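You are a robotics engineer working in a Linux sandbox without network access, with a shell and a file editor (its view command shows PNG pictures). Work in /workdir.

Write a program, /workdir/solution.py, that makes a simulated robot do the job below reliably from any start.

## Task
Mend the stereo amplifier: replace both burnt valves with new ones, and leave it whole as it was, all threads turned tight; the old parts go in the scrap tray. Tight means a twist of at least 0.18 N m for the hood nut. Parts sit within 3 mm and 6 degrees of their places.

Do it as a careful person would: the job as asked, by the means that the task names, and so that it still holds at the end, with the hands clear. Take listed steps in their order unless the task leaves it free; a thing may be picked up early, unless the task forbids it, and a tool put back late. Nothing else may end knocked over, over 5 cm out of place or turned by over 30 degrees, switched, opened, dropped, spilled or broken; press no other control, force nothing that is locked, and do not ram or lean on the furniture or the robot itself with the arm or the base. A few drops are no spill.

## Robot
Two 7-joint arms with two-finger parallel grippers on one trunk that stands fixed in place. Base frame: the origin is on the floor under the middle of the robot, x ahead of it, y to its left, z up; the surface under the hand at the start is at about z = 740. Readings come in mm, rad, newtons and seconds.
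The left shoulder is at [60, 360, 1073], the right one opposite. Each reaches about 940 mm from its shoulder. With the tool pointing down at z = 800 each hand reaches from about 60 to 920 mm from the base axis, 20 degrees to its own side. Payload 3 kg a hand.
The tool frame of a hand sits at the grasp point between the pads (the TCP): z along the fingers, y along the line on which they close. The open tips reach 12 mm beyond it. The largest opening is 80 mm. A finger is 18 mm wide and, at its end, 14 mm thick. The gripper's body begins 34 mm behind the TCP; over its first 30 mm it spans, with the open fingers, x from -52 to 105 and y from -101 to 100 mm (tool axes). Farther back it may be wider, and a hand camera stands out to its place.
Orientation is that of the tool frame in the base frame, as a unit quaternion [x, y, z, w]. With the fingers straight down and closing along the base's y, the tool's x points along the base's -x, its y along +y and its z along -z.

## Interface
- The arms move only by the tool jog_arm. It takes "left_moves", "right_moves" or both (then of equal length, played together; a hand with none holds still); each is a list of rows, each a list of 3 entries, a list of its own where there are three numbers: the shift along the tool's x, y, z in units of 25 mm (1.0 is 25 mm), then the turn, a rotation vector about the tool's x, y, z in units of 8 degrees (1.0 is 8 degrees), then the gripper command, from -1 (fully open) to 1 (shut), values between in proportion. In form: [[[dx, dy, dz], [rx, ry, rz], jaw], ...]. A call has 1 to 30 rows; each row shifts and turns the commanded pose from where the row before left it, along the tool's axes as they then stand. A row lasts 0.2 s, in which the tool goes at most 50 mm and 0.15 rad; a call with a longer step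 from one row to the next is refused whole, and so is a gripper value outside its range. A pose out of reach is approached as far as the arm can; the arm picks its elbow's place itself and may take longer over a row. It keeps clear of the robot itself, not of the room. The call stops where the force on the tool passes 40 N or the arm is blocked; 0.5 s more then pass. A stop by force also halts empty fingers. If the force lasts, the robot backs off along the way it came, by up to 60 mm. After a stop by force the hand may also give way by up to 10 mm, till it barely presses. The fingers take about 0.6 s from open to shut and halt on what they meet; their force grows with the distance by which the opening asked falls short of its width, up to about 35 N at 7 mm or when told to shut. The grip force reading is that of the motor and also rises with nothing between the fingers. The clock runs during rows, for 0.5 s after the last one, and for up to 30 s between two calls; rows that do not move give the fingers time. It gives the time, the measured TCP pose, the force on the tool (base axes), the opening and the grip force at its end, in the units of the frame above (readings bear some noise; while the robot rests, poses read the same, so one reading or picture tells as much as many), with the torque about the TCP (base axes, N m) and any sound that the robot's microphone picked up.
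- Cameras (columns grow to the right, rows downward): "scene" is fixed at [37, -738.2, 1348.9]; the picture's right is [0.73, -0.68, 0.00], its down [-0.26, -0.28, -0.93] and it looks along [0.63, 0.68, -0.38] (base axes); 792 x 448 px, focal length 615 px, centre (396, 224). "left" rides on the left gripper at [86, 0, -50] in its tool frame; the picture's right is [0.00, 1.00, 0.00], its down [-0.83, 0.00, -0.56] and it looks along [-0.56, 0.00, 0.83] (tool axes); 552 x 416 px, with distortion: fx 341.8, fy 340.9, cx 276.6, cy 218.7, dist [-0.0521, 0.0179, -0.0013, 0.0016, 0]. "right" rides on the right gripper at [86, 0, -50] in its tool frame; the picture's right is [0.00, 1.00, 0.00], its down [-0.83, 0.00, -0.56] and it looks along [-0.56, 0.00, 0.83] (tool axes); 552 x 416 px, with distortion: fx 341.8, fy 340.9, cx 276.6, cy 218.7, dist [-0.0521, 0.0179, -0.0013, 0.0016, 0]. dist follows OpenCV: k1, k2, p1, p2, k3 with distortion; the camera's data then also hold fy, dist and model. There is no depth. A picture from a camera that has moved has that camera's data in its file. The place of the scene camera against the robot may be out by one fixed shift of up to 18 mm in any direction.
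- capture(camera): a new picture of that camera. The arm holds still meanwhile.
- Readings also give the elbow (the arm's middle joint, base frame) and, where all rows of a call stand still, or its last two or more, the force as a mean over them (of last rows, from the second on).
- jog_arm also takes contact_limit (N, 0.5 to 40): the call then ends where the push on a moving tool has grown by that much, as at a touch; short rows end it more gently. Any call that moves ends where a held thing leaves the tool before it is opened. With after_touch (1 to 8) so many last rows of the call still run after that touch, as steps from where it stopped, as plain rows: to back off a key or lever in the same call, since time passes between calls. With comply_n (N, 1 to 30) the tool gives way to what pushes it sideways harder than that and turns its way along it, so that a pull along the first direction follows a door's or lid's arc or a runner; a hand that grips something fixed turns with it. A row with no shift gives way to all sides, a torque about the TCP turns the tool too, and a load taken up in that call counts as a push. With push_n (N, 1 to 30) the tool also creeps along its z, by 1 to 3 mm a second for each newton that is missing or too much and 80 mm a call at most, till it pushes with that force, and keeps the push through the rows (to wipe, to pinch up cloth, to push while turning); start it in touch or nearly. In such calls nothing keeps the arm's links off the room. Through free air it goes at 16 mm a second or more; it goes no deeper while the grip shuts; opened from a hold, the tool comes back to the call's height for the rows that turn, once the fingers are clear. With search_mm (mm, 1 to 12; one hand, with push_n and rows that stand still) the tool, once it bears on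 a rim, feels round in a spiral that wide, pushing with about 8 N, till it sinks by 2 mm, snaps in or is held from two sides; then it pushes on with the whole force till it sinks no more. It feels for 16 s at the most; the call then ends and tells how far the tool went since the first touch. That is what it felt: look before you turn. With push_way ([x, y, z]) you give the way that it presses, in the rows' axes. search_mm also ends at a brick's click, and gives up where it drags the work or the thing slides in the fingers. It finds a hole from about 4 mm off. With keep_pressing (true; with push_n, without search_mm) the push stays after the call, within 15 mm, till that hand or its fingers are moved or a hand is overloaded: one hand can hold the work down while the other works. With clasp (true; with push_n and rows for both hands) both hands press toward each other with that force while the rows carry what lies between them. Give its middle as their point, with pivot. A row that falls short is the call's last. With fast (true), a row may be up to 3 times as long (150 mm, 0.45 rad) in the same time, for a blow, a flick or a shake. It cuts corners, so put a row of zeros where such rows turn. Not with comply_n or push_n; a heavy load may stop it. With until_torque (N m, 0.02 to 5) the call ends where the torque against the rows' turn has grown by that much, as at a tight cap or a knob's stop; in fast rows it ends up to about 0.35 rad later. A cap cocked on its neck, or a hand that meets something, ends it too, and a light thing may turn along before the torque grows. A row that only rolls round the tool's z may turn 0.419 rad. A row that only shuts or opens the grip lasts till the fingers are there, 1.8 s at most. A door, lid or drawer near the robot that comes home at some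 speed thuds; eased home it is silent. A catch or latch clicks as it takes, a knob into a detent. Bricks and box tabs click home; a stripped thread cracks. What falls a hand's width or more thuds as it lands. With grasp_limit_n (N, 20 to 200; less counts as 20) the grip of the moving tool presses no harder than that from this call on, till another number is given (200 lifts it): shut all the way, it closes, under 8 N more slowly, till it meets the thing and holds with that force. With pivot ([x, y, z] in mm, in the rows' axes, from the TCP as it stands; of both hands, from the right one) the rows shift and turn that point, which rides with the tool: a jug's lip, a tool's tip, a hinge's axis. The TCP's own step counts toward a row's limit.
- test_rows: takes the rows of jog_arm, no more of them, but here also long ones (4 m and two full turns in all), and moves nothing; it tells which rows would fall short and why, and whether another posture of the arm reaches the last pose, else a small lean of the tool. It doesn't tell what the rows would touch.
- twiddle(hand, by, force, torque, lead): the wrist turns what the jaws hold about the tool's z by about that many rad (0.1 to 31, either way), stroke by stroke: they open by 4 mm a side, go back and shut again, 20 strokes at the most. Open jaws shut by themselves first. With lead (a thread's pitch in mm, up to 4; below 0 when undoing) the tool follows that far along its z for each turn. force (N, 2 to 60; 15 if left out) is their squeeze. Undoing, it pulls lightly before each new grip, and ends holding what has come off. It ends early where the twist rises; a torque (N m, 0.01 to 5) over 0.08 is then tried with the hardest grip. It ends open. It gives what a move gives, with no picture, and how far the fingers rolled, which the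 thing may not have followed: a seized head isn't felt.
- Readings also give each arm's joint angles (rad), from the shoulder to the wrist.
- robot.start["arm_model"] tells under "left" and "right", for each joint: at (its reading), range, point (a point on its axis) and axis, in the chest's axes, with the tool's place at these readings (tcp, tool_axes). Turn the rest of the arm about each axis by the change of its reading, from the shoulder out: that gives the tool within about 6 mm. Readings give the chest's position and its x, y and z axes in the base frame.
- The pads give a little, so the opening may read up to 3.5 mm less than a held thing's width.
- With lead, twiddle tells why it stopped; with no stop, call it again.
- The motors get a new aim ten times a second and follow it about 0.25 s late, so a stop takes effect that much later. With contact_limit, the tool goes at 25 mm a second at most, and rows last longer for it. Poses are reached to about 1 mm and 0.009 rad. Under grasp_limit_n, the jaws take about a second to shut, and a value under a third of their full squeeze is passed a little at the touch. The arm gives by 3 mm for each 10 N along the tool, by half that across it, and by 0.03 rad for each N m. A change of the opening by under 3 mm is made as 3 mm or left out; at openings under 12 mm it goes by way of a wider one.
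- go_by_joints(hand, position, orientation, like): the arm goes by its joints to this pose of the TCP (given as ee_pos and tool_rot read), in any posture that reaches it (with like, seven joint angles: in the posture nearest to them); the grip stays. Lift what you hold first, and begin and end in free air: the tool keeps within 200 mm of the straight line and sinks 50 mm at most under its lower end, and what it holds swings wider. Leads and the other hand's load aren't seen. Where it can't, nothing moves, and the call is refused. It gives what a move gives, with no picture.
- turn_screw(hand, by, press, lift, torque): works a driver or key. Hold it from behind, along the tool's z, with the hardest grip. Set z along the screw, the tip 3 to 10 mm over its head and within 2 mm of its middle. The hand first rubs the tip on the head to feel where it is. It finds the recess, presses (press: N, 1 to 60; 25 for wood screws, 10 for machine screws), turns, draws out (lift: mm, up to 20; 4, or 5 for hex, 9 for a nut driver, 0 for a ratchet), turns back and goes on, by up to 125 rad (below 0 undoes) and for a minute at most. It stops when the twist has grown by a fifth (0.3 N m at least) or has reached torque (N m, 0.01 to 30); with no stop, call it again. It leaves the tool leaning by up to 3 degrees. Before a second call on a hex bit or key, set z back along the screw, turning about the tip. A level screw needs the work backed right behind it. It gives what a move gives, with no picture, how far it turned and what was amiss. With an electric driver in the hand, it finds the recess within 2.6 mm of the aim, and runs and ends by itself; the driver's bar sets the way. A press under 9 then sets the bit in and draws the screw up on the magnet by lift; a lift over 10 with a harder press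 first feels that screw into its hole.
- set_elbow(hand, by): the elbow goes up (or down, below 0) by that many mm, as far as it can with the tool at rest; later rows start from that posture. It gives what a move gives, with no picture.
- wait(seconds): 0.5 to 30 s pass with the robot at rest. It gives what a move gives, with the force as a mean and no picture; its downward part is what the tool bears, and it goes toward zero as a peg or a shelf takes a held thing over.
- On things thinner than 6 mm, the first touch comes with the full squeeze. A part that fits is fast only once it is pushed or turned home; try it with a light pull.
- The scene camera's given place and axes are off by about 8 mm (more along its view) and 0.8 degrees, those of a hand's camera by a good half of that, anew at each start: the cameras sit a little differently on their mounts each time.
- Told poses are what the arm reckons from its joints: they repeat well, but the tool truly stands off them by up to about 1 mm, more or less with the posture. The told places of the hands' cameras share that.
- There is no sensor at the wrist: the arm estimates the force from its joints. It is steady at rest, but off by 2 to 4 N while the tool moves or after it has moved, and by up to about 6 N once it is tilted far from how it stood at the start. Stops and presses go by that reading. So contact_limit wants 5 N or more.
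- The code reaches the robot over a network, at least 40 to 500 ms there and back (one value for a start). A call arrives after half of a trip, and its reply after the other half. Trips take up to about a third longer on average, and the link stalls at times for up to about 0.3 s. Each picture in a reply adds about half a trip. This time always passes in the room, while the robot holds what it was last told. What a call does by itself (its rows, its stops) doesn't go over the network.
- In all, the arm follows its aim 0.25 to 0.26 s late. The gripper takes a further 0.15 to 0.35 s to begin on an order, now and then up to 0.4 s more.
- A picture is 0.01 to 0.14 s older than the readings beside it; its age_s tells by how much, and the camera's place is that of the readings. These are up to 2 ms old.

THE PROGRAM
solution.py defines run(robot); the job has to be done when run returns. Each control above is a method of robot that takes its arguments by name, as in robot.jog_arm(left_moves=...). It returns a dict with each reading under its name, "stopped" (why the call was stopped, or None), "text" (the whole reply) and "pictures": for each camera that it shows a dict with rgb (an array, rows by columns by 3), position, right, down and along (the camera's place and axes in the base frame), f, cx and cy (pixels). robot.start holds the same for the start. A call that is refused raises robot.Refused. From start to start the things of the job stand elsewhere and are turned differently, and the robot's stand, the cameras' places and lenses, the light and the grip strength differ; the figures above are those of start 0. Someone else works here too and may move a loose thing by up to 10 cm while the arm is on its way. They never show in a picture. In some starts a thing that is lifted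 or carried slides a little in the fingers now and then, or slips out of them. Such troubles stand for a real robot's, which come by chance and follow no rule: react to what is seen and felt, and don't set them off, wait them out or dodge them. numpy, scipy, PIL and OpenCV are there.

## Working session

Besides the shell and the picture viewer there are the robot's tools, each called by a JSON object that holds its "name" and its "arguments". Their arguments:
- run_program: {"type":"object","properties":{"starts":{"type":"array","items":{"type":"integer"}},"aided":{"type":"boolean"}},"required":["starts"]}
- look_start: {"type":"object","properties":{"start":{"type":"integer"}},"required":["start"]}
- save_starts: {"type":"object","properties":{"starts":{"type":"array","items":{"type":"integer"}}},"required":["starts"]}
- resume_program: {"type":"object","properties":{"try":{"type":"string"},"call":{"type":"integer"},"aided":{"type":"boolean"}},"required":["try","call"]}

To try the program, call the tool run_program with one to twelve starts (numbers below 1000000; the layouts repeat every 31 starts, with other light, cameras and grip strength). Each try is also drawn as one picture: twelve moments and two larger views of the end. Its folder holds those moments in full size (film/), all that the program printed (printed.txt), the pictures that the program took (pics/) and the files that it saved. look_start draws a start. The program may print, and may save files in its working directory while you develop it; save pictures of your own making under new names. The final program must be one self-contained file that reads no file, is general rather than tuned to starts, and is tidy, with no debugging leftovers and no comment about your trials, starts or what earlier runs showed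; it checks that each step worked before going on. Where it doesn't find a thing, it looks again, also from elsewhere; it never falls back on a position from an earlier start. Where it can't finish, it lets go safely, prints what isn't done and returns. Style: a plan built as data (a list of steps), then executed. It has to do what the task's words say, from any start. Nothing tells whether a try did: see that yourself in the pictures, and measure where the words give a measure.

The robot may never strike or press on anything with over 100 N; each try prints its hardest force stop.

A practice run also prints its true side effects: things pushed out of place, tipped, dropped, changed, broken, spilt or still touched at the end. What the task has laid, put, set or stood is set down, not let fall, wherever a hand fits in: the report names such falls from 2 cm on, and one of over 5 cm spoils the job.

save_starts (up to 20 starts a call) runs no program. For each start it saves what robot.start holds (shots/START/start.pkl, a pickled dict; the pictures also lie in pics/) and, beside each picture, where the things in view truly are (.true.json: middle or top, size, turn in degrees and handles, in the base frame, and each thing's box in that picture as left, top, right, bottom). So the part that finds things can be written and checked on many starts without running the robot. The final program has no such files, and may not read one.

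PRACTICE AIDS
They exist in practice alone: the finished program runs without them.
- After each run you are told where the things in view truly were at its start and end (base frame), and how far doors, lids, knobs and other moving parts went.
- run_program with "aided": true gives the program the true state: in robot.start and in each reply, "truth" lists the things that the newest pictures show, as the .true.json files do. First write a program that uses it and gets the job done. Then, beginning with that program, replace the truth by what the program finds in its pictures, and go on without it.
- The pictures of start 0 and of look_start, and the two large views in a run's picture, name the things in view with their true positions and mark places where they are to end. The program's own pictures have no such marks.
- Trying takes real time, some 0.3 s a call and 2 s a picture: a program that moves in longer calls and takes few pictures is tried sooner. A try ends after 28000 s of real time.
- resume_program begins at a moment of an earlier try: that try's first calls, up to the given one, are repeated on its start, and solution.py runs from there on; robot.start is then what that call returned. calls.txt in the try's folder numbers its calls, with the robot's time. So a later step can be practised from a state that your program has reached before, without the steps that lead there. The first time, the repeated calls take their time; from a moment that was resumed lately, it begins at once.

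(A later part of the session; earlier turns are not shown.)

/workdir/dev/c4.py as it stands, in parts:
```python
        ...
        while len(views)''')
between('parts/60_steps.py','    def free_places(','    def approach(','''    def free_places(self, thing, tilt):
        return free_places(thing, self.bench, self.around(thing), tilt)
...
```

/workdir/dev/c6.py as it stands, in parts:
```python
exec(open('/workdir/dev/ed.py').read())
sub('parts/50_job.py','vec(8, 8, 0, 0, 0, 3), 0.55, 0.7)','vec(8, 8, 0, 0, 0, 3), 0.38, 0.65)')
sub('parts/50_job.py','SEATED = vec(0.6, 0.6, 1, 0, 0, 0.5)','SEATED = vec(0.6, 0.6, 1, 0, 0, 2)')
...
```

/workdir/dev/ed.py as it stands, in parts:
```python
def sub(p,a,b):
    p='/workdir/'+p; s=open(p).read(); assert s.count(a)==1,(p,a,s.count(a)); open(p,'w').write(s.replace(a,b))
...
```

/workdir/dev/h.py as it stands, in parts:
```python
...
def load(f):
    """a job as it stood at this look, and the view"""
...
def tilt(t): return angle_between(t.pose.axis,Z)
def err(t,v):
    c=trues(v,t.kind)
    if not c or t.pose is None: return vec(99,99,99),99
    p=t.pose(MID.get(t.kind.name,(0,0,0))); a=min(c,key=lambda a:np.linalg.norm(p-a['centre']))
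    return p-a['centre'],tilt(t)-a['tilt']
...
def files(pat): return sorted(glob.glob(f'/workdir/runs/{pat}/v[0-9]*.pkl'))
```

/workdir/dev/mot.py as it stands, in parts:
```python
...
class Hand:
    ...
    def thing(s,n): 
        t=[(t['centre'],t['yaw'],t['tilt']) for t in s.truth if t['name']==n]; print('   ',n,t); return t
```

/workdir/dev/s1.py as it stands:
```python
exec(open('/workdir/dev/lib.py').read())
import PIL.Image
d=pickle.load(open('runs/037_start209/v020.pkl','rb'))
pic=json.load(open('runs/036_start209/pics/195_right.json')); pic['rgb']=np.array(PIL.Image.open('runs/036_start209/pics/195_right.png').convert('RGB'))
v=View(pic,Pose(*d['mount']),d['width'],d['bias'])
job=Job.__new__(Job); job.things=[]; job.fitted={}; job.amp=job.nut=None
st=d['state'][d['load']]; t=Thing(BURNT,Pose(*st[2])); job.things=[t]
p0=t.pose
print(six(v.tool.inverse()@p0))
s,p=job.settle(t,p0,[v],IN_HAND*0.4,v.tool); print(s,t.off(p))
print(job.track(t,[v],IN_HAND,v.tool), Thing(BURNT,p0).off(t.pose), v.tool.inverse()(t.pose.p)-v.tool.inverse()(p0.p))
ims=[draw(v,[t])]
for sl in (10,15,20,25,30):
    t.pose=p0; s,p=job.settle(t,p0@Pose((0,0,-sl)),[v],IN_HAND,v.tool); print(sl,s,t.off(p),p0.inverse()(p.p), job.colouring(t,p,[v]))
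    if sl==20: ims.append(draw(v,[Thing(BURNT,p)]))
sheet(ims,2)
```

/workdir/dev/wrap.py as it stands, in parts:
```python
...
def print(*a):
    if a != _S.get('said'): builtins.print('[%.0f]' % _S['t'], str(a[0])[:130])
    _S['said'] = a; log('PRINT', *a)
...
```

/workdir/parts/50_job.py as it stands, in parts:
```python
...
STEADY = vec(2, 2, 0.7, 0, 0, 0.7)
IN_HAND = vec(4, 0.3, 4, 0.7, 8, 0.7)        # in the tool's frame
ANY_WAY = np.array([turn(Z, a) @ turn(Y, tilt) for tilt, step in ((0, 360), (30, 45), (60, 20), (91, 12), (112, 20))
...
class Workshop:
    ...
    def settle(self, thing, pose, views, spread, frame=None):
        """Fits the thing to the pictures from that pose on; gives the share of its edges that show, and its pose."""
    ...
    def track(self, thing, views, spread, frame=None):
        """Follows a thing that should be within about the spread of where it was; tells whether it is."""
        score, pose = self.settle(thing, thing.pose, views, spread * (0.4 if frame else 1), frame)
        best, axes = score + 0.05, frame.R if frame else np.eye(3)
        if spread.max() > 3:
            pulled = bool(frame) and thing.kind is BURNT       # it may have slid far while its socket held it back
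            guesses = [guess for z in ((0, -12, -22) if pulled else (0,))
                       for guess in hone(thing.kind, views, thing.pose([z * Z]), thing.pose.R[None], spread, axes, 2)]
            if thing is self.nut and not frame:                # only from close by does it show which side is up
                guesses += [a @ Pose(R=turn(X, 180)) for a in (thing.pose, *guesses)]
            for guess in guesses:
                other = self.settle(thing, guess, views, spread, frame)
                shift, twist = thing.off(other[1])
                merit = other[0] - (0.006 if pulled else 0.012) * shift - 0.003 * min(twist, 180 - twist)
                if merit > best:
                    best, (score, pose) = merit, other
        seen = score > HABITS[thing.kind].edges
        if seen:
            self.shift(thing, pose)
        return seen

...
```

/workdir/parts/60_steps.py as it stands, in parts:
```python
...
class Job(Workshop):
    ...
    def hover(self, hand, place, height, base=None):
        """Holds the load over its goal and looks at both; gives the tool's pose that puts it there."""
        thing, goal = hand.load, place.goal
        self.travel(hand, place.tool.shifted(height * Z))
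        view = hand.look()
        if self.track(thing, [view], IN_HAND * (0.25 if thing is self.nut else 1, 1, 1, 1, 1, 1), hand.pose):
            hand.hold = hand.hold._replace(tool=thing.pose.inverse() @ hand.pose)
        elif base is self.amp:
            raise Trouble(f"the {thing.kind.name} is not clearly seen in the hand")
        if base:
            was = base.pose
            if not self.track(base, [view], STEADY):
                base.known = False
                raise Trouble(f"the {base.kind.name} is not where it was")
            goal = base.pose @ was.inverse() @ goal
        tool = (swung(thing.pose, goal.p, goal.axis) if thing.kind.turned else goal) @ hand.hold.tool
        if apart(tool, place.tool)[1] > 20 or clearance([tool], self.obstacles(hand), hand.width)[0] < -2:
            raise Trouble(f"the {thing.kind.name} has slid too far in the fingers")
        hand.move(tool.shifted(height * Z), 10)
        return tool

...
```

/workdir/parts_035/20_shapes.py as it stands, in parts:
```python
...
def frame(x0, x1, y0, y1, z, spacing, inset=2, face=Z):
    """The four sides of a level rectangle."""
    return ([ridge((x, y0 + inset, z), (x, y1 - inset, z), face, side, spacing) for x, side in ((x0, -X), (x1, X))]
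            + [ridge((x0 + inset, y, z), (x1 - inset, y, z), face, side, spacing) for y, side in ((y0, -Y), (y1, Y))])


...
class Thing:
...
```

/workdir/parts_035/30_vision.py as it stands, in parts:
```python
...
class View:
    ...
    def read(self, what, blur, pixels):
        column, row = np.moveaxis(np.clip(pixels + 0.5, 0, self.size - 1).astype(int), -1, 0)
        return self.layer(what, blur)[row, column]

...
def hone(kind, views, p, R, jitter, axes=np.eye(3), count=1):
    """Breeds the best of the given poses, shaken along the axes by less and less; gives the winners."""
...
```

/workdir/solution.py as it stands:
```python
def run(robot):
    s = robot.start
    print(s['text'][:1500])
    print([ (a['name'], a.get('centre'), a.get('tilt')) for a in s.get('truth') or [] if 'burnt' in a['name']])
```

View /workdir/v/m.png

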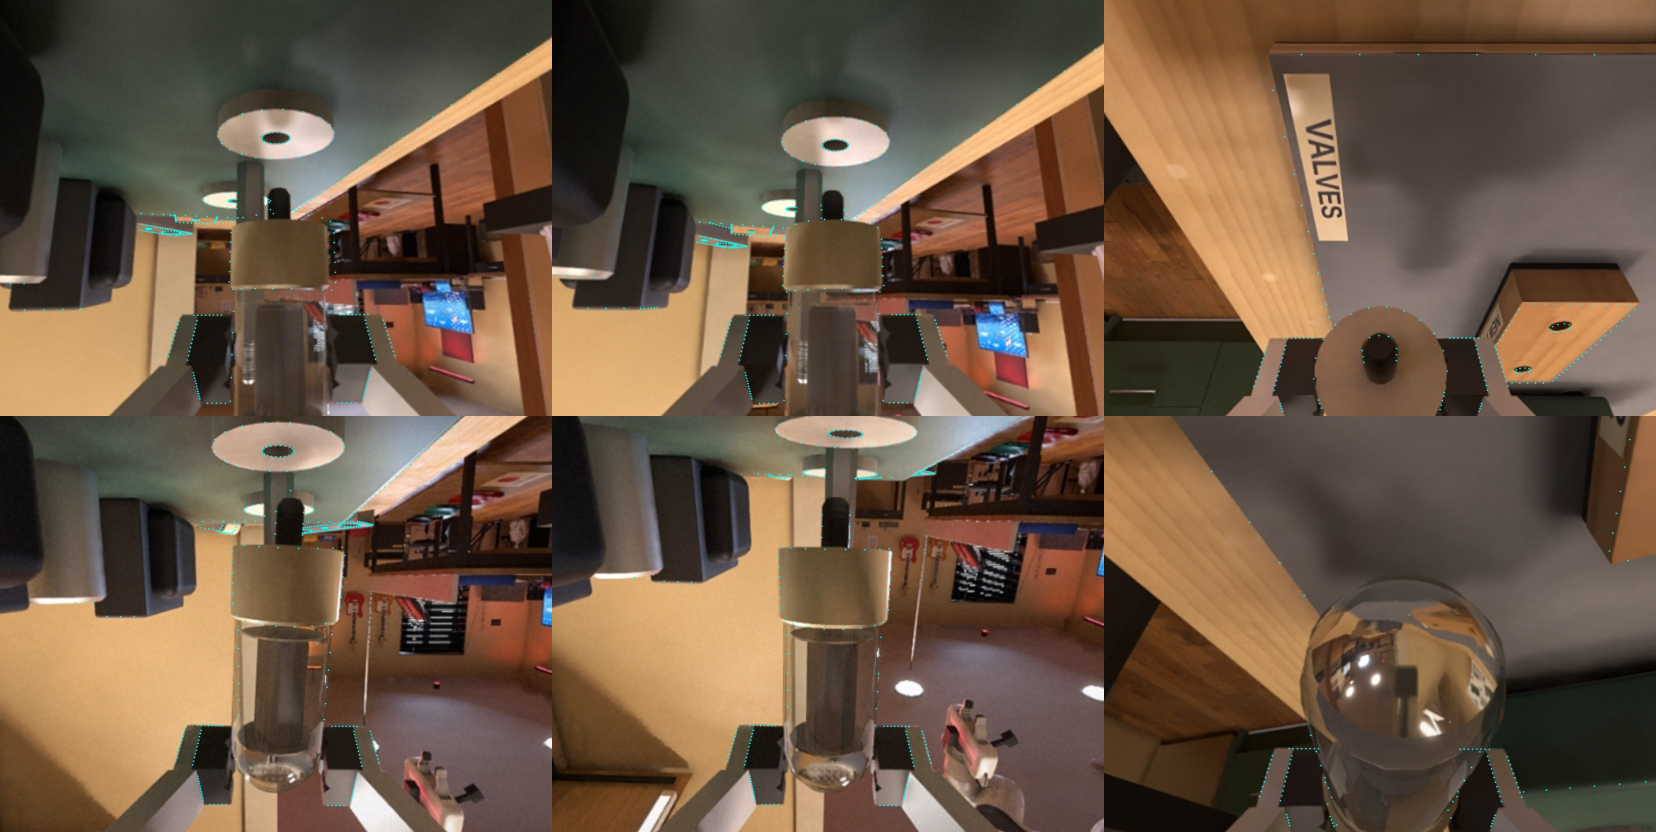

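```bash
cd /workdir && export OMP_NUM_THREADS=1 && cat > dev/s3.py <<'E'
exec(open('/workdir/dev/h.py').read())
def track2(self, thing, views, spread, frame, jit, pen, again=False):
    score, pose = self.settle(thing, thing.pose, views, spread * 0.4, frame)
    best, axes = score + 0.05, frame.R
    a = thing.pose
    for guess in hone(thing.kind, views, a.p[None], a.R[None], jit, axes, 2):
        other = self.settle(thing, guess, views, spread, frame)
        shift, twist = thing.off(other[1])
        merit = other[0] - pen * shift - 0.003 * min(twist, 180 - twist)
        if merit > best: best, (score, pose) = merit, other
    if again: score, pose = self.settle(thing, pose, views, spread, frame)
    return score, pose
L=vec(4,.5,4,1.5,8,1.5); L2=vec(4,.5,4,2.5,8,2.5)
V=[(IN_HAND,IN_HAND,.012),(IN_HAND,IN_HAND,.012,True),(L,L,.012),(L,L,.012,True),(L2,L2,.012),(L,L*(1.5,1,1.5,1,1,1),.006)]
rows=[]
F=files('02[69]*')+files('03[47]*')
for f in F[int(sys.argv[1])::2]:
    d=pickle.load(open(f,'rb'))
    if not d['load'] or d['state'][d['load']][0]!='new valve': continue
    J,v=load(f); t=J.hand.load; p0=t.pose; e0=err(t,v)
    if tilt(t)>20: continue
    ea=err(J.amp,v)[0]
    out=[]
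    for a in V:
        s,p=track2(J,t,[v],a[0],v.tool,*a[1:]); e=err(Thing(NEW,p),v); out.append((s,np.linalg.norm((e[0]-vec(-.7,.7,0))[:2]),e[1]))
    rows.append(out); o=np.array(out)
    if o[:,1].max()>3 or abs(o[:,2]).max()>3.5: print(v.name,e0[0],'%.1f'%e0[1],'|',' | '.join('%.2f %.1f %.1f'%x for x in out),flush=True)
pickle.dump(rows,open(f'/tmp/s3_{sys.argv[1]}.pkl','wb'))
E
(python dev/s3.py 0 > /tmp/o0.txt & python dev/s3.py 1 > /tmp/o1.txt; wait); cat /tmp/o0.txt /tmp/o1.txt; python - <<'E'
import pickle,numpy as np
np.set_printoptions(precision=2,suppress=True)
R=np.array(sum([pickle.load(open(f'/tmp/s3_{i}.pkl','rb')) for i in (0,1)],[]))
print(len(R)); print(np.percentile(R[:,:,0],[0,5,50],axis=0)); print(np.percentile(R[:,:,1],[50,90,100],axis=0)); print(np.percentile(abs(R[:,:,2]),[50,90,100],axis=0))
E
```

```text
s/026_start96/v031 [ 0.23 -2.84  1.01] 0.4 | 0.83 3.8 0.9 | 0.83 3.9 1.0 | 0.83 3.8 0.9 | 0.83 3.9 1.0 | 0.83 3.8 0.9 | 0.83 3.8 0.9
/029_start140/v031 [ 2.1  -1.15  0.6 ] 0.2 | 0.65 4.3 1.9 | 0.69 1.2 1.7 | 0.67 1.8 1.0 | 0.66 1.2 1.4 | 0.68 1.8 1.0 | 0.68 1.8 1.0
/034_start170/v030 [-1.18  5.82  0.59] -7.8 | 0.73 3.3 -5.7 | 0.82 1.8 -1.9 | 0.74 3.3 -5.7 | 0.81 1.2 -0.2 | 0.73 3.4 -5.9 | 0.86 1.2 0.1
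/034_start181/v032 [ 0.99 -7.94 -0.93] -0.8 | 0.76 3.5 2.7 | 0.81 2.5 1.8 | 0.82 3.1 2.5 | 0.81 2.5 1.8 | 0.84 3.2 2.6 | 0.82 3.2 2.5
/029_start140/v038 [1.71 0.68 1.23] 0.2 | 0.76 3.0 2.4 | 0.75 3.0 2.8 | 0.75 3.0 2.6 | 0.75 3.0 2.8 | 0.75 3.0 2.6 | 0.75 3.0 2.5
/034_start161/v031 [ 2.84 -0.81  1.53] 0.4 | 0.88 3.3 0.5 | 0.88 3.2 0.6 | 0.88 3.3 0.4 | 0.87 3.2 0.6 | 0.88 3.3 0.5 | 0.88 3.3 0.4
/034_start170/v029 [1.41 0.59 2.95] -2.9 | 0.74 4.7 6.4 | 0.75 4.5 5.8 | 0.89 1.2 0.3 | 0.89 1.2 0.3 | 0.89 1.0 0.5 | 0.89 1.1 0.3
/034_start181/v031 [  2.96 -12.49  -1.61] -2.0 | 0.60 8.3 1.6 | 0.82 2.0 1.3 | 0.63 8.5 2.3 | 0.82 2.0 1.3 | 0.62 8.6 2.1 | 0.79 1.4 0.3
/037_start215/v031 [ 1.28 -1.18 -0.33] 0.1 | 0.76 2.9 1.1 | 0.75 3.0 1.2 | 0.76 2.9 1.1 | 0.75 3.0 1.2 | 0.75 2.9 1.1 | 0.76 3.0 1.1
81
[[0.6  0.66 0.63 0.66 0.62 0.68]
 [0.7  0.7  0.7  0.71 0.7  0.71]
 [0.79 0.8  0.8  0.81 0.79 0.8 ]]
[[1.67 1.55 1.66 1.54 1.65 1.52]
 [2.96 2.52 2.75 2.53 2.78 2.51]
 [8.25 4.49 8.52 3.91 8.58 3.83]]
[[0.53 0.66 0.49 0.61 0.53 0.49]
 [1.61 1.76 1.09 1.45 1.29 1.09]
 [6.35 5.81 5.71 2.84 5.89 2.95]]
```

```bash
cd /workdir && export OMP_NUM_THREADS=1 && cat > dev/s4.py <<'E'
exec(open('/workdir/dev/h.py').read())
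def track2(self, thing, views, spread, frame, first, pen):
    if thing.kind is NUT: spread=np.r_[1,spread[1:]]
    score, pose = self.settle(thing, thing.pose, views, spread * first, frame)
    best, axes = score + 0.05, frame.R
    for z in (0,-12,-22) if thing.kind is BURNT else (0,):
      for guess in hone(thing.kind, views, thing.pose([z*Z]), thing.pose.R[None], spread, axes, 2):
        other = self.settle(thing, guess, views, spread, frame)
        shift, twist = thing.off(other[1])
        merit = other[0] - pen * shift - 0.003 * min(twist, 180 - twist)
        if merit > best: best, (score, pose) = merit, other
    return score, pose
V=[(IN_HAND,.4,.012),(vec(6,.5,6,1.5,8,1.5),.3,.006),(vec(6,.5,6,1.5,8,1.5),.3,.009)]
rows={}
F=files('029*')+files('03[47]*')
for f in F[int(sys.argv[1])::2]:
    d=pickle.load(open(f,'rb'))
    if not d['load']: continue
    J,v=load(f); t=J.hand.load; p0=t.pose; e0=err(t,v)
    out=[]
    for a in V:
        s,p=track2(J,t,[v],a[0],v.tool,*a[1:]); e=err(Thing(t.kind,p),v); out.append((s,np.linalg.norm(e[0]-vec(-.7,.7,0)),e[1]))
    k=t.kind.name+(' up' if tilt(t)<20 else ' flat')
    rows.setdefault(k,[]).append(out); o=np.array(out)
    if o[:,1].max()>4.5 or abs(o[:,2]).max()>4: print(v.name,k,e0[0],'%.1f'%e0[1],'|',' | '.join('%.2f %.1f %.1f'%x for x in out),flush=True)
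pickle.dump(rows,open(f'/tmp/s3_{sys.argv[1]}.pkl','wb'))
E
(python dev/s4.py 0 > /tmp/o0.txt & python dev/s4.py 1 > /tmp/o1.txt; wait); cat /tmp/o0.txt /tmp/o1.txt; cat > dev/s5.py <<'E'
import pickle,numpy as np
np.set_printoptions(precision=2,suppress=True)
D=[pickle.load(open(f'/tmp/s3_{i}.pkl','rb')) for i in (0,1)]
for k in sorted(set(D[0])|set(D[1])):
    R=np.array(D[0].get(k,[])+D[1].get(k,[]))
    print(k,len(R),'score',np.percentile(R[:,:,0],[0,50],axis=0).ravel(),'mm',np.percentile(R[:,:,1],[50,90,100],axis=0).ravel(),'deg',np.percentile(abs(R[:,:,2]),[50,90,100],axis=0).ravel())
E
python dev/s5.py
```

```text
/029_start125/v029 new valve flat [-0.8  -0.68  2.16] -0.3 | 0.50 2.5 -0.1 | 0.66 5.2 -10.6 | 0.66 5.2 -10.6
/034_start170/v029 new valve up [1.41 0.59 2.95] -2.9 | 0.74 4.7 6.4 | 0.89 2.3 0.3 | 0.89 2.3 0.3
/034_start175/v038 new valve flat [-1.7  -3.06  1.21] -0.3 | 0.71 5.3 0.4 | 0.76 5.6 0.4 | 0.76 5.8 0.5
/034_start181/v031 new valve up [  2.96 -12.49  -1.61] -2.0 | 0.60 8.3 1.6 | 0.79 1.9 0.3 | 0.79 1.9 0.3
/037_start215/v023 burnt valve flat [ 1.68 -0.67 -0.02] -0.5 | 0.81 2.5 -4.3 | 0.81 2.5 -4.3 | 0.81 2.5 -4.3
/037_start217/v028 new valve flat [-2.01 -0.53  2.79] 0.1 | 0.55 4.6 -0.3 | 0.53 4.9 0.4 | 0.62 5.0 0.1
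/029_start146/v035 new valve flat [-1.18 -0.57  0.29] -0.0 | 0.80 2.5 -4.8 | 0.80 2.5 -4.6 | 0.80 2.4 -4.6
/029_start149/v028 new valve flat [-0.37 -1.07  3.07] 3.6 | 0.50 3.0 5.3 | 0.55 12.5 -10.0 | 0.46 5.6 -0.6
/034_start170/v030 new valve up [-1.18  5.82  0.59] -7.8 | 0.73 3.6 -5.7 | 0.86 2.6 0.0 | 0.74 3.5 -5.5
/034_start181/v036 new valve flat [-0.96  1.24 -0.45] 0.0 | 0.82 3.3 -6.5 | 0.82 3.4 -6.6 | 0.82 3.2 -6.5
/037_start212/v037 new valve flat [-1.32  0.86  1.25] -2.0 | 0.79 3.5 -5.9 | 0.79 3.5 -5.8 | 0.79 3.5 -5.8
burnt valve flat 64 score [0.65 0.65 0.65 0.81 0.82 0.82] mm [1.62 1.6  1.62 2.57 2.58 2.56 3.56 3.53 3.53] deg [1.09 1.06 1.09 2.21 2.31 2.2  4.35 4.27 4.27]
hood up 63 score [0.67 0.67 0.67 0.86 0.86 0.86] mm [1.52 1.53 1.53 2.56 2.56 2.55 3.03 3.02 3.02] deg [0.27 0.32 0.32 0.62 0.68 0.67 0.91 0.84 0.84]
new valve flat 48 score [0.39 0.46 0.46 0.71 0.71 0.71] mm [ 2.05  2.03  2.03  3.31  3.49  3.48  5.33 12.47  5.77] deg [ 0.51  0.49  0.49  2.74  3.79  3.16  6.51 10.58 10.58]
new valve up 66 score [0.6  0.67 0.66 0.79 0.8  0.79] mm [1.87 1.85 1.85 3.38 2.81 2.93 8.33 3.96 4.11] deg [0.56 0.49 0.51 1.9  1.23 1.53 6.35 2.91 5.55]
nut up 62 score [0.73 0.74 0.73 0.86 0.86 0.86] mm [1.85 1.87 1.86 2.73 2.82 2.69 4.15 4.19 4.19] deg [0.6  0.57 0.55 1.04 1.   1.02 1.81 1.71 1.71]
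```

```bash
cd /workdir && export OMP_NUM_THREADS=1 && python - <<'E'
exec(open('dev/ed.py').read())
sub('parts/50_job.py','''            pulled = bool(frame) and thing.kind is BURNT       # it may have slid far while its socket held it back
            guesses = [guess for z in ((0, -12, -22) if pulled else (0,))
''','''            slides = (0, -12, -22) if frame and thing.kind is BURNT else (0,)      # its socket may have held it back
            guesses = [guess for z in slides
''')
sub('parts/50_job.py','''(0.006 if pulled else 0.012)''','''(0.008 if frame else 0.012)''')
sub('parts/50_job.py','''spread * (0.4 if frame else 1)''','''spread * (0.3 if frame else 1)''')
sub('parts/50_job.py','''IN_HAND = vec(4, 0.3, 4, 0.7, 8, 0.7) ''','''IN_HAND = vec(6, 0.5, 6, 1.5, 8, 1.5) ''')
sub('parts/60_steps.py','''IN_HAND * (0.25 if''','''IN_HAND * (0.17 if''')
E
grep -n "def track" -A22 parts/50_job.py; python dev/s1.py | head -3; sh dev/mk.sh; grep -n "hover -> \|release\|TOUCH" /dev/null; python - <<'E'
import glob,re,numpy as np
# lateral and total distance between hand and goal at the touch in lay_down
E
```

```text
187:    def track(self, thing, views, spread, frame=None):
188-        """Follows a thing that should be within about the spread of where it was; tells whether it is."""
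189-        score, pose = self.settle(thing, thing.pose, views, spread * (0.3 if frame else 1), frame)
190-        best, axes = score + 0.05, frame.R if frame else np.eye(3)
191-        if spread.max() > 3:
192-            slides = (0, -12, -22) if frame and thing.kind is BURNT else (0,)      # its socket may have held it back
193-            guesses = [guess for z in slides
194-                       for guess in hone(thing.kind, views, thing.pose([z * Z]), thing.pose.R[None], spread, axes, 2)]
195-            if thing is self.nut and not frame:                # only from close by does it show which side is up
196-                guesses += [a @ Pose(R=turn(X, 180)) for a in (thing.pose, *guesses)]
197-            for guess in guesses:
198-                other = self.settle(thing, guess, views, spread, frame)
199-                shift, twist = thing.off(other[1])
200-                merit = other[0] - (0.008 if frame else 0.012) * shift - 0.003 * min(twist, 180 - twist)
201-                if merit > best:
202-                    best, (score, pose) = merit, other
203-        seen = score > HABITS[thing.kind].edges
204-        if seen:
205-            self.shift(thing, pose)
206-        return seen
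207-
208-    def shift(self, thing, pose):
209-        """Notes a new pose for a thing; the amplifier takes its parts along."""
[ 11.06  -0.21   9.94 122.25 -81.6  -50.82]
0.3561170339584351 (np.float64(1.9037439056592744), np.float64(2.451482405398368))
True (np.float64(17.054225981521988), np.float64(0.40736819888326936)) [12.86  0.42 11.2 ]
1871 solution.py
```

{"name": "run_program", "arguments": {"starts": [219,220,221,222,223,224,225,226,227,228], "aided": true}}

```text
start 219: the program ran to its end; ended at 1119 s after 463 calls; force stops 0; side effects: none; picture: runs/039_start219/film.png
truly, at the start (base frame, mm): valve hood middle [554.0, 2.0, 862.0], turned -90.0 degrees; new valve middle [631.0, 259.0, 764.0], turned 92.0 degrees; new valve middle [574.0, 189.0, 764.0], turned 0.0 degrees; hood nut middle [554.0, 2.0, 881.0], turned -90.0 degrees; burnt valve middle [554.0, 44.0, 834.0], turned -90.0 degrees; burnt valve middle [554.0, -40.0, 834.0], turned -90.0 degrees; scrap top [579.0, -278.0, 752.0], turned -90.0 degrees; valve holder middle [569.0, 262.0, 758.0], turned -90.0 degrees; scrap tray middle [579.0, -278.0, 765.0], turned -90.0 degrees; stereo amplifier middle [582.0, 2.0, 817.0], turned -90.0 degrees; kit board middle [609.0, 2.0, 744.0], turned -90.0 degrees
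truly, at the end (base frame, mm): valve hood middle [554.0, 2.0, 862.0], turned -90.0 degrees; new valve middle [554.0, -40.0, 834.0], turned -118.0 degrees; new valve middle [554.0, 44.0, 834.0], turned 97.0 degrees; hood nut middle [554.0, 2.0, 881.0], turned 71.0 degrees; burnt valve middle [581.0, -241.0, 768.0], turned -87.0 degrees; burnt valve middle [582.0, -302.0, 768.0], turned 85.0 degrees; scrap top [579.0, -278.0, 752.0], turned -90.0 degrees
truly, parts that move: teal mailer right front ear turns from 90 (shut) to 0 (open) degrees: -0 at the start, -0 to -0 on the way, -0 at the end
[624] While trying to plug a new valve into the right socket: the new valve slipped out of the fingers.
[1119] The amplifier is mended.
robot 1119 s, real 1947 s, cpu 176 s, 463 calls, 51 looks

start 220: the program ran to its end; ended at 1037 s after 410 calls; force stops 0; side effects: none; picture: runs/039_start220/film.png
truly, at the start (base frame, mm): valve hood middle [604.0, 2.0, 862.0], turned -90.0 degrees; new valve middle [545.0, 222.0, 764.0], turned 95.0 degrees; new valve middle [642.0, 192.0, 764.0], turned 5.0 degrees; hood nut middle [604.0, 2.0, 881.0], turned -90.0 degrees; burnt valve middle [604.0, 44.0, 834.0], turned -90.0 degrees; burnt valve middle [604.0, -40.0, 834.0], turned -90.0 degrees; scrap top [629.0, -278.0, 752.0], turned -90.0 degrees; scrap tray middle [629.0, -278.0, 765.0], turned -90.0 degrees; valve holder middle [619.0, 262.0, 758.0], turned -90.0 degrees; stereo amplifier middle [632.0, 2.0, 817.0], turned -90.0 degrees
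truly, at the end (base frame, mm): valve hood middle [605.0, 2.0, 862.0], turned -90.0 degrees; new valve middle [604.0, -40.0, 834.0], turned -26.0 degrees; new valve middle [604.0, 44.0, 834.0], turned 124.0 degrees; hood nut middle [604.0, 2.0, 881.0], turned 77.0 degrees; burnt valve middle [631.0, -242.0, 768.0], turned -85.0 degrees; burnt valve middle [631.0, -302.0, 768.0], turned 84.0 degrees; scrap top [629.0, -278.0, 752.0], turned -90.0 degrees
truly, parts that move: teal mailer right front ear turns from 90 (shut) to 0 (open) degrees: -0 at the start, -0 to -0 on the way, -0 at the end; teal mailer front wall turns from 90 (shut) to 0 (open) degrees: 0 at the start, 0 to 0 on the way, 0 at the end; teal mailer left front ear turns from 90 (shut) to 0 (open) degrees: -0 at the start, -0 to -0 on the way, -0 at the end
[331] While trying to unscrew the hood nut and set it aside: the nut slipped out of the fingers.
[1037] The amplifier is mended.
robot 1037 s, real 2004 s, cpu 166 s, 410 calls, 48 looks

start 221: the program ran to its end; ended at 1053 s after 373 calls; force stops 0; side effects: none; picture: runs/039_start221/film.png
truly, at the start (base frame, mm): valve hood middle [604.0, -148.0, 862.0], turned -90.0 degrees; new valve middle [641.0, 182.0, 764.0], turned 154.0 degrees; new valve middle [650.0, 45.0, 764.0], turned -2.0 degrees; hood nut middle [604.0, -148.0, 881.0], turned -90.0 degrees; burnt valve middle [604.0, -106.0, 834.0], turned -90.0 degrees; burnt valve middle [604.0, -190.0, 834.0], turned -90.0 degrees; scrap top [629.0, -428.0, 752.0], turned -90.0 degrees; scrap tray middle [629.0, -428.0, 765.0], turned -90.0 degrees; valve holder middle [619.0, 112.0, 758.0], turned -90.0 degrees; stereo amplifier middle [632.0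, -148.0, 817.0], turned -90.0 degrees
truly, at the end (base frame, mm): valve hood middle [605.0, -149.0, 862.0], turned -90.0 degrees; new valve middle [604.0, -190.0, 834.0], turned -74.0 degrees; new valve middle [604.0, -106.0, 834.0], turned 100.0 degrees; hood nut middle [604.0, -148.0, 881.0], turned 64.0 degrees; burnt valve middle [629.0, -391.0, 768.0], turned 88.0 degrees; burnt valve middle [628.0, -451.0, 768.0], turned 87.0 degrees; scrap top [629.0, -428.0, 752.0], turned -90.0 degrees
truly, parts that move: teal mailer right inner wall turns from 90 (shut) to 0 (open) degrees: 0 at the start, 0 to 0 on the way, 0 at the end; teal mailer right outer wall turns from 90 (shut) to 0 (open) degrees: 0 at the start, 0 to 0 on the way, 0 at the end; teal mailer right front ear turns from 90 (shut) to 0 (open) degrees: -0 at the start, -0 to -0 on the way, -0 at the end; teal mailer left outer wall turns from 90 (shut) to 0 (open) degrees: 0 at the start, 0 to 0 on the way, 0 at the end; teal mailer left inner wall turns from 90 (shut) to 0 (open) degrees: 0 at the start, 0 to 0 on the way, 0 at the end; teal mailer front wall turns from 90 (shut) to 0 (open) degrees: 0 at the start, 0 to 0 on the way, 0 at the end; teal mailer left front ear turns from 90 (shut) to 0 (open) degrees: -0 at the start, -0 to -0 on the way, -0 at the end
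[1053] The amplifier is mended.
robot 1053 s, real 2003 s, cpu 151 s, 373 calls, 45 looks

start 222: the program ran to its end; ended at 1058 s after 410 calls; force stops 0; side effects: none; picture: runs/039_start222/film.png
truly, at the start (base frame, mm): valve hood middle [604.0, 52.0, 862.0], turned -90.0 degrees; new valve middle [591.0, 392.0, 763.0], turned 51.0 degrees; new valve middle [672.0, 264.0, 763.0], turned -35.0 degrees; hood nut middle [604.0, 52.0, 881.0], turned -90.0 degrees; burnt valve middle [604.0, 94.0, 834.0], turned -90.0 degrees; burnt valve middle [604.0, 10.0, 834.0], turned -90.0 degrees; scrap top [629.0, -228.0, 752.0], turned -90.0 degrees; stereo amplifier middle [632.0, 52.0, 817.0], turned -90.0 degrees; scrap tray middle [629.0, -228.0, 765.0], turned -90.0 degrees; kit board middle [659.0, 52.0, 744.0], turned -90.0 degrees; valve holder middle [619.0, 312.0, 758.0], turned -90.0 degrees
truly, at the end (base frame, mm): valve hood middle [605.0, 52.0, 862.0], turned -90.0 degrees; new valve middle [604.0, 94.0, 834.0], turned 56.0 degrees; new valve middle [604.0, 10.0, 834.0], turned -48.0 degrees; hood nut middle [604.0, 52.0, 881.0], turned -105.0 degrees; burnt valve middle [632.0, -192.0, 768.0], turned -84.0 degrees; burnt valve middle [633.0, -245.0, 768.0], turned 89.0 degrees; scrap top [629.0, -228.0, 752.0], turned -90.0 degrees
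truly, parts that move: teal mailer right front ear turns from 90 (shut) to 0 (open) degrees: -0 at the start, -0 to -0 on the way, -0 at the end; teal mailer front wall turns from 90 (shut) to 0 (open) degrees: 0 at the start, 0 to 0 on the way, 0 at the end
[1057] The amplifier is mended.
robot 1057 s, real 1985 s, cpu 132 s, 410 calls, 48 looks

start 223: the program ran to its end; ended at 1074 s after 400 calls; force stops 0; side effects: none; picture: runs/039_start223/film.png
truly, at the start (base frame, mm): valve hood middle [654.0, -48.0, 862.0], turned -90.0 degrees; new valve middle [599.0, 299.0, 764.0], turned 124.0 degrees; new valve middle [653.0, 141.0, 764.0], turned 177.0 degrees; hood nut middle [654.0, -48.0, 881.0], turned -90.0 degrees; burnt valve middle [654.0, -6.0, 834.0], turned -90.0 degrees; burnt valve middle [654.0, -90.0, 834.0], turned -90.0 degrees; scrap top [679.0, -328.0, 752.0], turned -90.0 degrees; valve holder middle [669.0, 212.0, 758.0], turned -90.0 degrees; stereo amplifier middle [682.0, -48.0, 817.0], turned -90.0 degrees; scrap tray middle [679.0, -328.0, 765.0], turned -90.0 degrees; kit board middle [709.0, -48.0, 744.0], turned -90.0 degrees
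truly, at the end (base frame, mm): valve hood middle [654.0, -48.0, 862.0], turned -90.0 degrees; new valve middle [654.0, -90.0, 834.0], turned -49.0 degrees; new valve middle [654.0, -6.0, 834.0], turned 33.0 degrees; hood nut middle [654.0, -48.0, 881.0], turned -120.0 degrees; burnt valve middle [677.0, -289.0, 768.0], turned -90.0 degrees; burnt valve middle [680.0, -353.0, 768.0], turned 83.0 degrees; scrap top [679.0, -328.0, 752.0], turned -90.0 degrees
[1074] The amplifier is mended.
robot 1074 s, real 1872 s, cpu 147 s, 400 calls, 46 looks

start 224: the program ran to its end; ended at 1109 s after 455 calls; force stops 0; side effects: none; picture: runs/039_start224/film.png
truly, at the start (base frame, mm): valve hood middle [654.0, -48.0, 862.0], turned -90.0 degrees; new valve middle [605.0, 274.0, 764.0], turned 85.0 degrees; new valve middle [612.0, 165.0, 764.0], turned -124.0 degrees; hood nut middle [654.0, -48.0, 881.0], turned -90.0 degrees; burnt valve middle [654.0, -6.0, 834.0], turned -90.0 degrees; burnt valve middle [654.0, -90.0, 834.0], turned -90.0 degrees; scrap top [679.0, -328.0, 752.0], turned -90.0 degrees; valve holder middle [669.0, 212.0, 758.0], turned -90.0 degrees; scrap tray middle [679.0, -328.0, 765.0], turned -90.0 degrees; stereo amplifier middle [682.0, -48.0, 817.0], turned -90.0 degrees
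truly, at the end (base frame, mm): valve hood middle [654.0, -47.0, 862.0], turned -90.0 degrees; new valve middle [654.0, -90.0, 834.0], turned -28.0 degrees; new valve middle [654.0, -6.0, 834.0], turned 57.0 degrees; hood nut middle [654.0, -48.0, 881.0], turned -96.0 degrees; burnt valve middle [673.0, -289.0, 768.0], turned -90.0 degrees; burnt valve middle [682.0, -353.0, 768.0], turned 80.0 degrees; scrap top [679.0, -328.0, 752.0], turned -90.0 degrees
truly, parts that move: teal mailer right front ear turns from 90 (shut) to 0 (open) degrees: -0 at the start, -0 to -0 on the way, -0 at the end; teal mailer front wall turns from 90 (shut) to 0 (open) degrees: 0 at the start, 0 to 0 on the way, 0 at the end; teal mailer left front ear turns from 90 (shut) to 0 (open) degrees: -0 at the start, -0 to -0 on the way, -0 at the end
[780] While trying to screw the hood nut on tight: the nut slipped out of the fingers.
[1109] The amplifier is mended.
robot 1109 s, real 2033 s, cpu 245 s, 455 calls, 53 looks

start 225: the program ran to its end; ended at 1096 s after 478 calls; force stops 0; side effects: none; picture: runs/039_start225/film.png
truly, at the start (base frame, mm): valve hood middle [704.0, 2.0, 862.0], turned -90.0 degrees; new valve middle [714.0, 338.0, 764.0], turned 10.0 degrees; new valve middle [719.0, 234.0, 798.0], turned -90.0 degrees; hood nut middle [704.0, 2.0, 881.0], turned -90.0 degrees; burnt valve middle [704.0, 44.0, 834.0], turned -90.0 degrees; burnt valve middle [704.0, -40.0, 834.0], turned -90.0 degrees; scrap top [729.0, -278.0, 752.0], turned -90.0 degrees; scrap tray middle [729.0, -278.0, 765.0], turned -90.0 degrees
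truly, at the end (base frame, mm): valve hood middle [703.0, 3.0, 862.0], turned -90.0 degrees; new valve middle [704.0, 44.0, 834.0], turned 79.0 degrees; new valve middle [704.0, -40.0, 834.0], turned -101.0 degrees; hood nut middle [704.0, 2.0, 881.0], turned -154.0 degrees; burnt valve middle [740.0, -235.0, 767.0], turned -87.0 degrees; burnt valve middle [722.0, -314.0, 768.0], turned 85.0 degrees; scrap top [729.0, -278.0, 752.0], turned -90.0 degrees
truly, parts that move: teal mailer front wall turns from 90 (shut) to 0 (open) degrees: 0 at the start, 0 to 0 on the way, 0 at the end
[1096] The amplifier is mended.
robot 1096 s, real 1963 s, cpu 155 s, 478 calls, 64 looks

start 226: the program ran to its end; ended at 926 s after 371 calls; force stops 0; side effects: none; picture: runs/039_start226/film.png
truly, at the start (base frame, mm): valve hood middle [704.0, 2.0, 862.0], turned -90.0 degrees; new valve middle [738.0, 360.0, 764.0], turned 37.0 degrees; new valve middle [691.0, 167.0, 764.0], turned 154.0 degrees; hood nut middle [704.0, 2.0, 881.0], turned -90.0 degrees; burnt valve middle [704.0, 44.0, 834.0], turned -90.0 degrees; burnt valve middle [704.0, -40.0, 834.0], turned -90.0 degrees; scrap top [729.0, -278.0, 752.0], turned -90.0 degrees; scrap tray middle [729.0, -278.0, 765.0], turned -90.0 degrees; valve holder middle [719.0, 262.0, 758.0], turned -90.0 degrees; stereo amplifier middle [732.0, 2.0, 817.0], turned -90.0 degrees
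truly, at the end (base frame, mm): valve hood middle [703.0, 3.0, 862.0], turned -90.0 degrees; new valve middle [704.0, 44.0, 834.0], turned 102.0 degrees; new valve middle [704.0, -40.0, 834.0], turned -93.0 degrees; hood nut middle [704.0, 2.0, 881.0], turned -127.0 degrees; burnt valve middle [735.0, -237.0, 767.0], turned -88.0 degrees; burnt valve middle [733.0, -313.0, 768.0], turned 86.0 degrees; scrap top [729.0, -278.0, 752.0], turned -90.0 degrees
truly, parts that move: teal mailer right front ear turns from 90 (shut) to 0 (open) degrees: -0 at the start, -0 to -0 on the way, -0 at the end; teal mailer front wall turns from 90 (shut) to 0 (open) degrees: 0 at the start, 0 to 0 on the way, 0 at the end
[926] The amplifier is mended.
robot 926 s, real 1825 s, cpu 127 s, 371 calls, 44 looks

start 227: the program ran to its end; ended at 1086 s after 371 calls; force stops 0; side effects: none; picture: runs/039_start227/film.png
truly, at the start (base frame, mm): valve hood middle [704.0, -48.0, 862.0], turned -90.0 degrees; new valve middle [673.0, 287.0, 764.0], turned -119.0 degrees; new valve middle [651.0, 136.0, 764.0], turned -170.0 degrees; hood nut middle [704.0, -48.0, 881.0], turned -90.0 degrees; burnt valve middle [704.0, -6.0, 834.0], turned -90.0 degrees; burnt valve middle [704.0, -90.0, 834.0], turned -90.0 degrees; scrap top [729.0, -328.0, 752.0], turned -90.0 degrees; scrap tray middle [729.0, -328.0, 765.0], turned -90.0 degrees; stereo amplifier middle [732.0, -48.0, 817.0], turned -90.0 degrees
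truly, at the end (base frame, mm): valve hood middle [705.0, -48.0, 862.0], turned -90.0 degrees; new valve middle [704.0, -6.0, 834.0], turned 99.0 degrees; new valve middle [704.0, -90.0, 834.0], turned -79.0 degrees; hood nut middle [704.0, -48.0, 881.0], turned 121.0 degrees; burnt valve middle [735.0, -283.0, 768.0], turned -88.0 degrees; burnt valve middle [741.0, -359.0, 768.0], turned 87.0 degrees; scrap top [729.0, -328.0, 752.0], turned -90.0 degrees
truly, parts that move: teal mailer right front ear turns from 90 (shut) to 0 (open) degrees: -0 at the start, -0 to -0 on the way, -0 at the end; teal mailer front wall turns from 90 (shut) to 0 (open) degrees: 0 at the start, 0 to 0 on the way, 0 at the end
[832] While trying to screw the hood nut on tight: the nut slipped out of the fingers.
[1086] The amplifier is mended.
robot 1086 s, real 1929 s, cpu 136 s, 371 calls, 44 looks

start 228: the program ran to its end; ended at 1038 s after 390 calls; force stops 0; side effects: none; picture: runs/039_start228/film.png
truly, at the start (base frame, mm): valve hood middle [654.0, -48.0, 862.0], turned -90.0 degrees; new valve middle [630.0, 286.0, 764.0], turned 176.0 degrees; new valve middle [714.0, 128.0, 764.0], turned 142.0 degrees; hood nut middle [654.0, -48.0, 881.0], turned -90.0 degrees; burnt valve middle [654.0, -6.0, 834.0], turned -90.0 degrees; burnt valve middle [654.0, -90.0, 834.0], turned -90.0 degrees; scrap top [679.0, -328.0, 752.0], turned -90.0 degrees; valve holder middle [669.0, 212.0, 758.0], turned -90.0 degrees; stereo amplifier middle [682.0, -48.0, 817.0], turned -90.0 degrees
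truly, at the end (base frame, mm): valve hood middle [653.0, -47.0, 862.0], turned -90.0 degrees; new valve middle [654.0, -90.0, 834.0], turned -50.0 degrees; new valve middle [654.0, -6.0, 834.0], turned 117.0 degrees; hood nut middle [654.0, -48.0, 881.0], turned -140.0 degrees; burnt valve middle [677.0, -289.0, 768.0], turned -90.0 degrees; burnt valve middle [680.0, -353.0, 768.0], turned 83.0 degrees; scrap top [679.0, -328.0, 752.0], turned -90.0 degrees
truly, parts that move: teal mailer right front ear turns from 90 (shut) to 0 (open) degrees: -0 at the start, -0 to -0 on the way, -0 at the end; teal mailer front wall turns from 90 (shut) to 0 (open) degrees: 0 at the start, 0 to 0 on the way, 0 at the end
[1038] The amplifier is mended.
robot 1038 s, real 1874 s, cpu 138 s, 390 calls, 46 looks
```

```bash
cd /workdir && wc -l solution.py && diff -rq parts parts_035; cp -r parts parts_039; for s in 219 220 221 222 223 224 225 226 227 228; do echo "== $s"; grep -h "NOT SEEN\|NO WAY\|REFUSED\|POSTURE\|PRINT\|NUDGE\|approach -> False\|blocked\|FIND\|thud" runs/039_start$s/log.txt | cut -c1-170; done
```

```text
1871 solution.py
Files parts/50_job.py and parts_035/50_job.py differ
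Files parts/60_steps.py and parts_035/60_steps.py differ
== 219
  43.4    NOT SEEN tray none 
 549.1   approach -> False
 624.2 PRINT While trying to plug a new valve into the right socket: the new valve slipped out of the fingers.
 625.5  FIND new valve [489.2 371.4 808.7] tilt 91.9 dir -170 ERR [ 6.2  5.4 45.7] (true tilt 93 yaw -80.0)
 742.0   approach -> False
1119.2 PRINT The amplifier is mended.
== 220
  44.9    NOT SEEN tray none 
 331.3 PRINT While trying to unscrew the hood nut and set it aside: the nut slipped out of the fingers.
 332.5  FIND nut [ 600.7 -194.7  805.3] tilt 0.6 dir -24 ERR [ 26.7 -17.7  49.3] (true tilt 0 yaw -16.0)
 560.0   approach -> False
 684.5   approach -> False
1037.0 PRINT The amplifier is mended.
== 221
  91.9    NOT SEEN tray none 
  91.9    NOT SEEN new valve none 
 125.9    NOT SEEN new valve none 
 125.9  FIND new valve none
1052.9 PRINT The amplifier is mended.
== 222
  51.6    NOT SEEN tray none 
 547.9    NOT SEEN burnt valve [ 635.4 -192.3  779.6] tilt 64.1 dir -179 ERR [ 3.4 -0.3 11.6] (true tilt 92 yaw -84.0) moved 0.0 mm 0.0 deg
 547.9  FIND burnt valve [ 635.4 -192.3  779.6] tilt 64.1 dir -179 ERR [ 3.4 -0.3 11.6] (true tilt 92 yaw -84.0)
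1057.4 PRINT The amplifier is mended.
== 223
  45.9    NOT SEEN tray none 
 621.3    NOT SEEN new valve [587.2 320.8 808.5] tilt 92.0 dir -170 ERR [-0.8  0.8  1.5] (true tilt 92 yaw 111.0) moved 0.0 mm 0.0 deg
1074.0 PRINT The amplifier is mended.
== 224
  39.9    NOT SEEN tray none 
 780.0 PRINT While trying to screw the hood nut on tight: the nut slipped out of the fingers.
 781.3  FIND nut [ 797.4 -303.6  801.6] tilt 0.1 dir -38 ERR [-0.6 12.4 41.6] (true tilt 90 yaw -136.0)
 825.7   approach -> False
1109.3 PRINT The amplifier is mended.
== 225
  45.0    NOT SEEN tray none 
  45.0    NOT SEEN new valve none 
  91.3    NOT SEEN new valve none 
  91.3  FIND new valve none
1096.0 PRINT The amplifier is mended.
== 226
  47.4    NOT SEEN tray none 
 543.2   approach -> False
 926.2 PRINT The amplifier is mended.
== 227
  50.2    NOT SEEN tray none 
 832.5 PRINT While trying to screw the hood nut on tight: the nut slipped out of the fingers.
 833.9  FIND nut [ 635.1 -413.4  790.6] tilt 0.2 dir 127 ERR [-1.9  1.6 34.6] (true tilt 0 yaw 100.0)
1085.5 PRINT The amplifier is mended.
== 228
  50.4    NOT SEEN tray none 
 683.2    NOT SEEN new valve [588.2 319.9 806.3] tilt 92.3 dir 10 ERR [-2.8 -1.1  0.3] (true tilt 92 yaw -66.0) moved 0.0 mm 0.0 deg
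 798.7    NOT SEEN nut [ 795.1 -305.5  756.3] tilt 0.0 dir -137 ERR [  7.1 -71.5   0.3] (true tilt 0 yaw -112.0) moved 0.0 mm 0.0 deg
 798.7   approach -> False
 798.7  FIND nut [ 795.1 -305.5  756.3] tilt 0.0 dir -137 ERR [  7.1 -71.5   0.3] (true tilt 0 yaw -112.0)
1038.1 PRINT The amplifier is mended.
```

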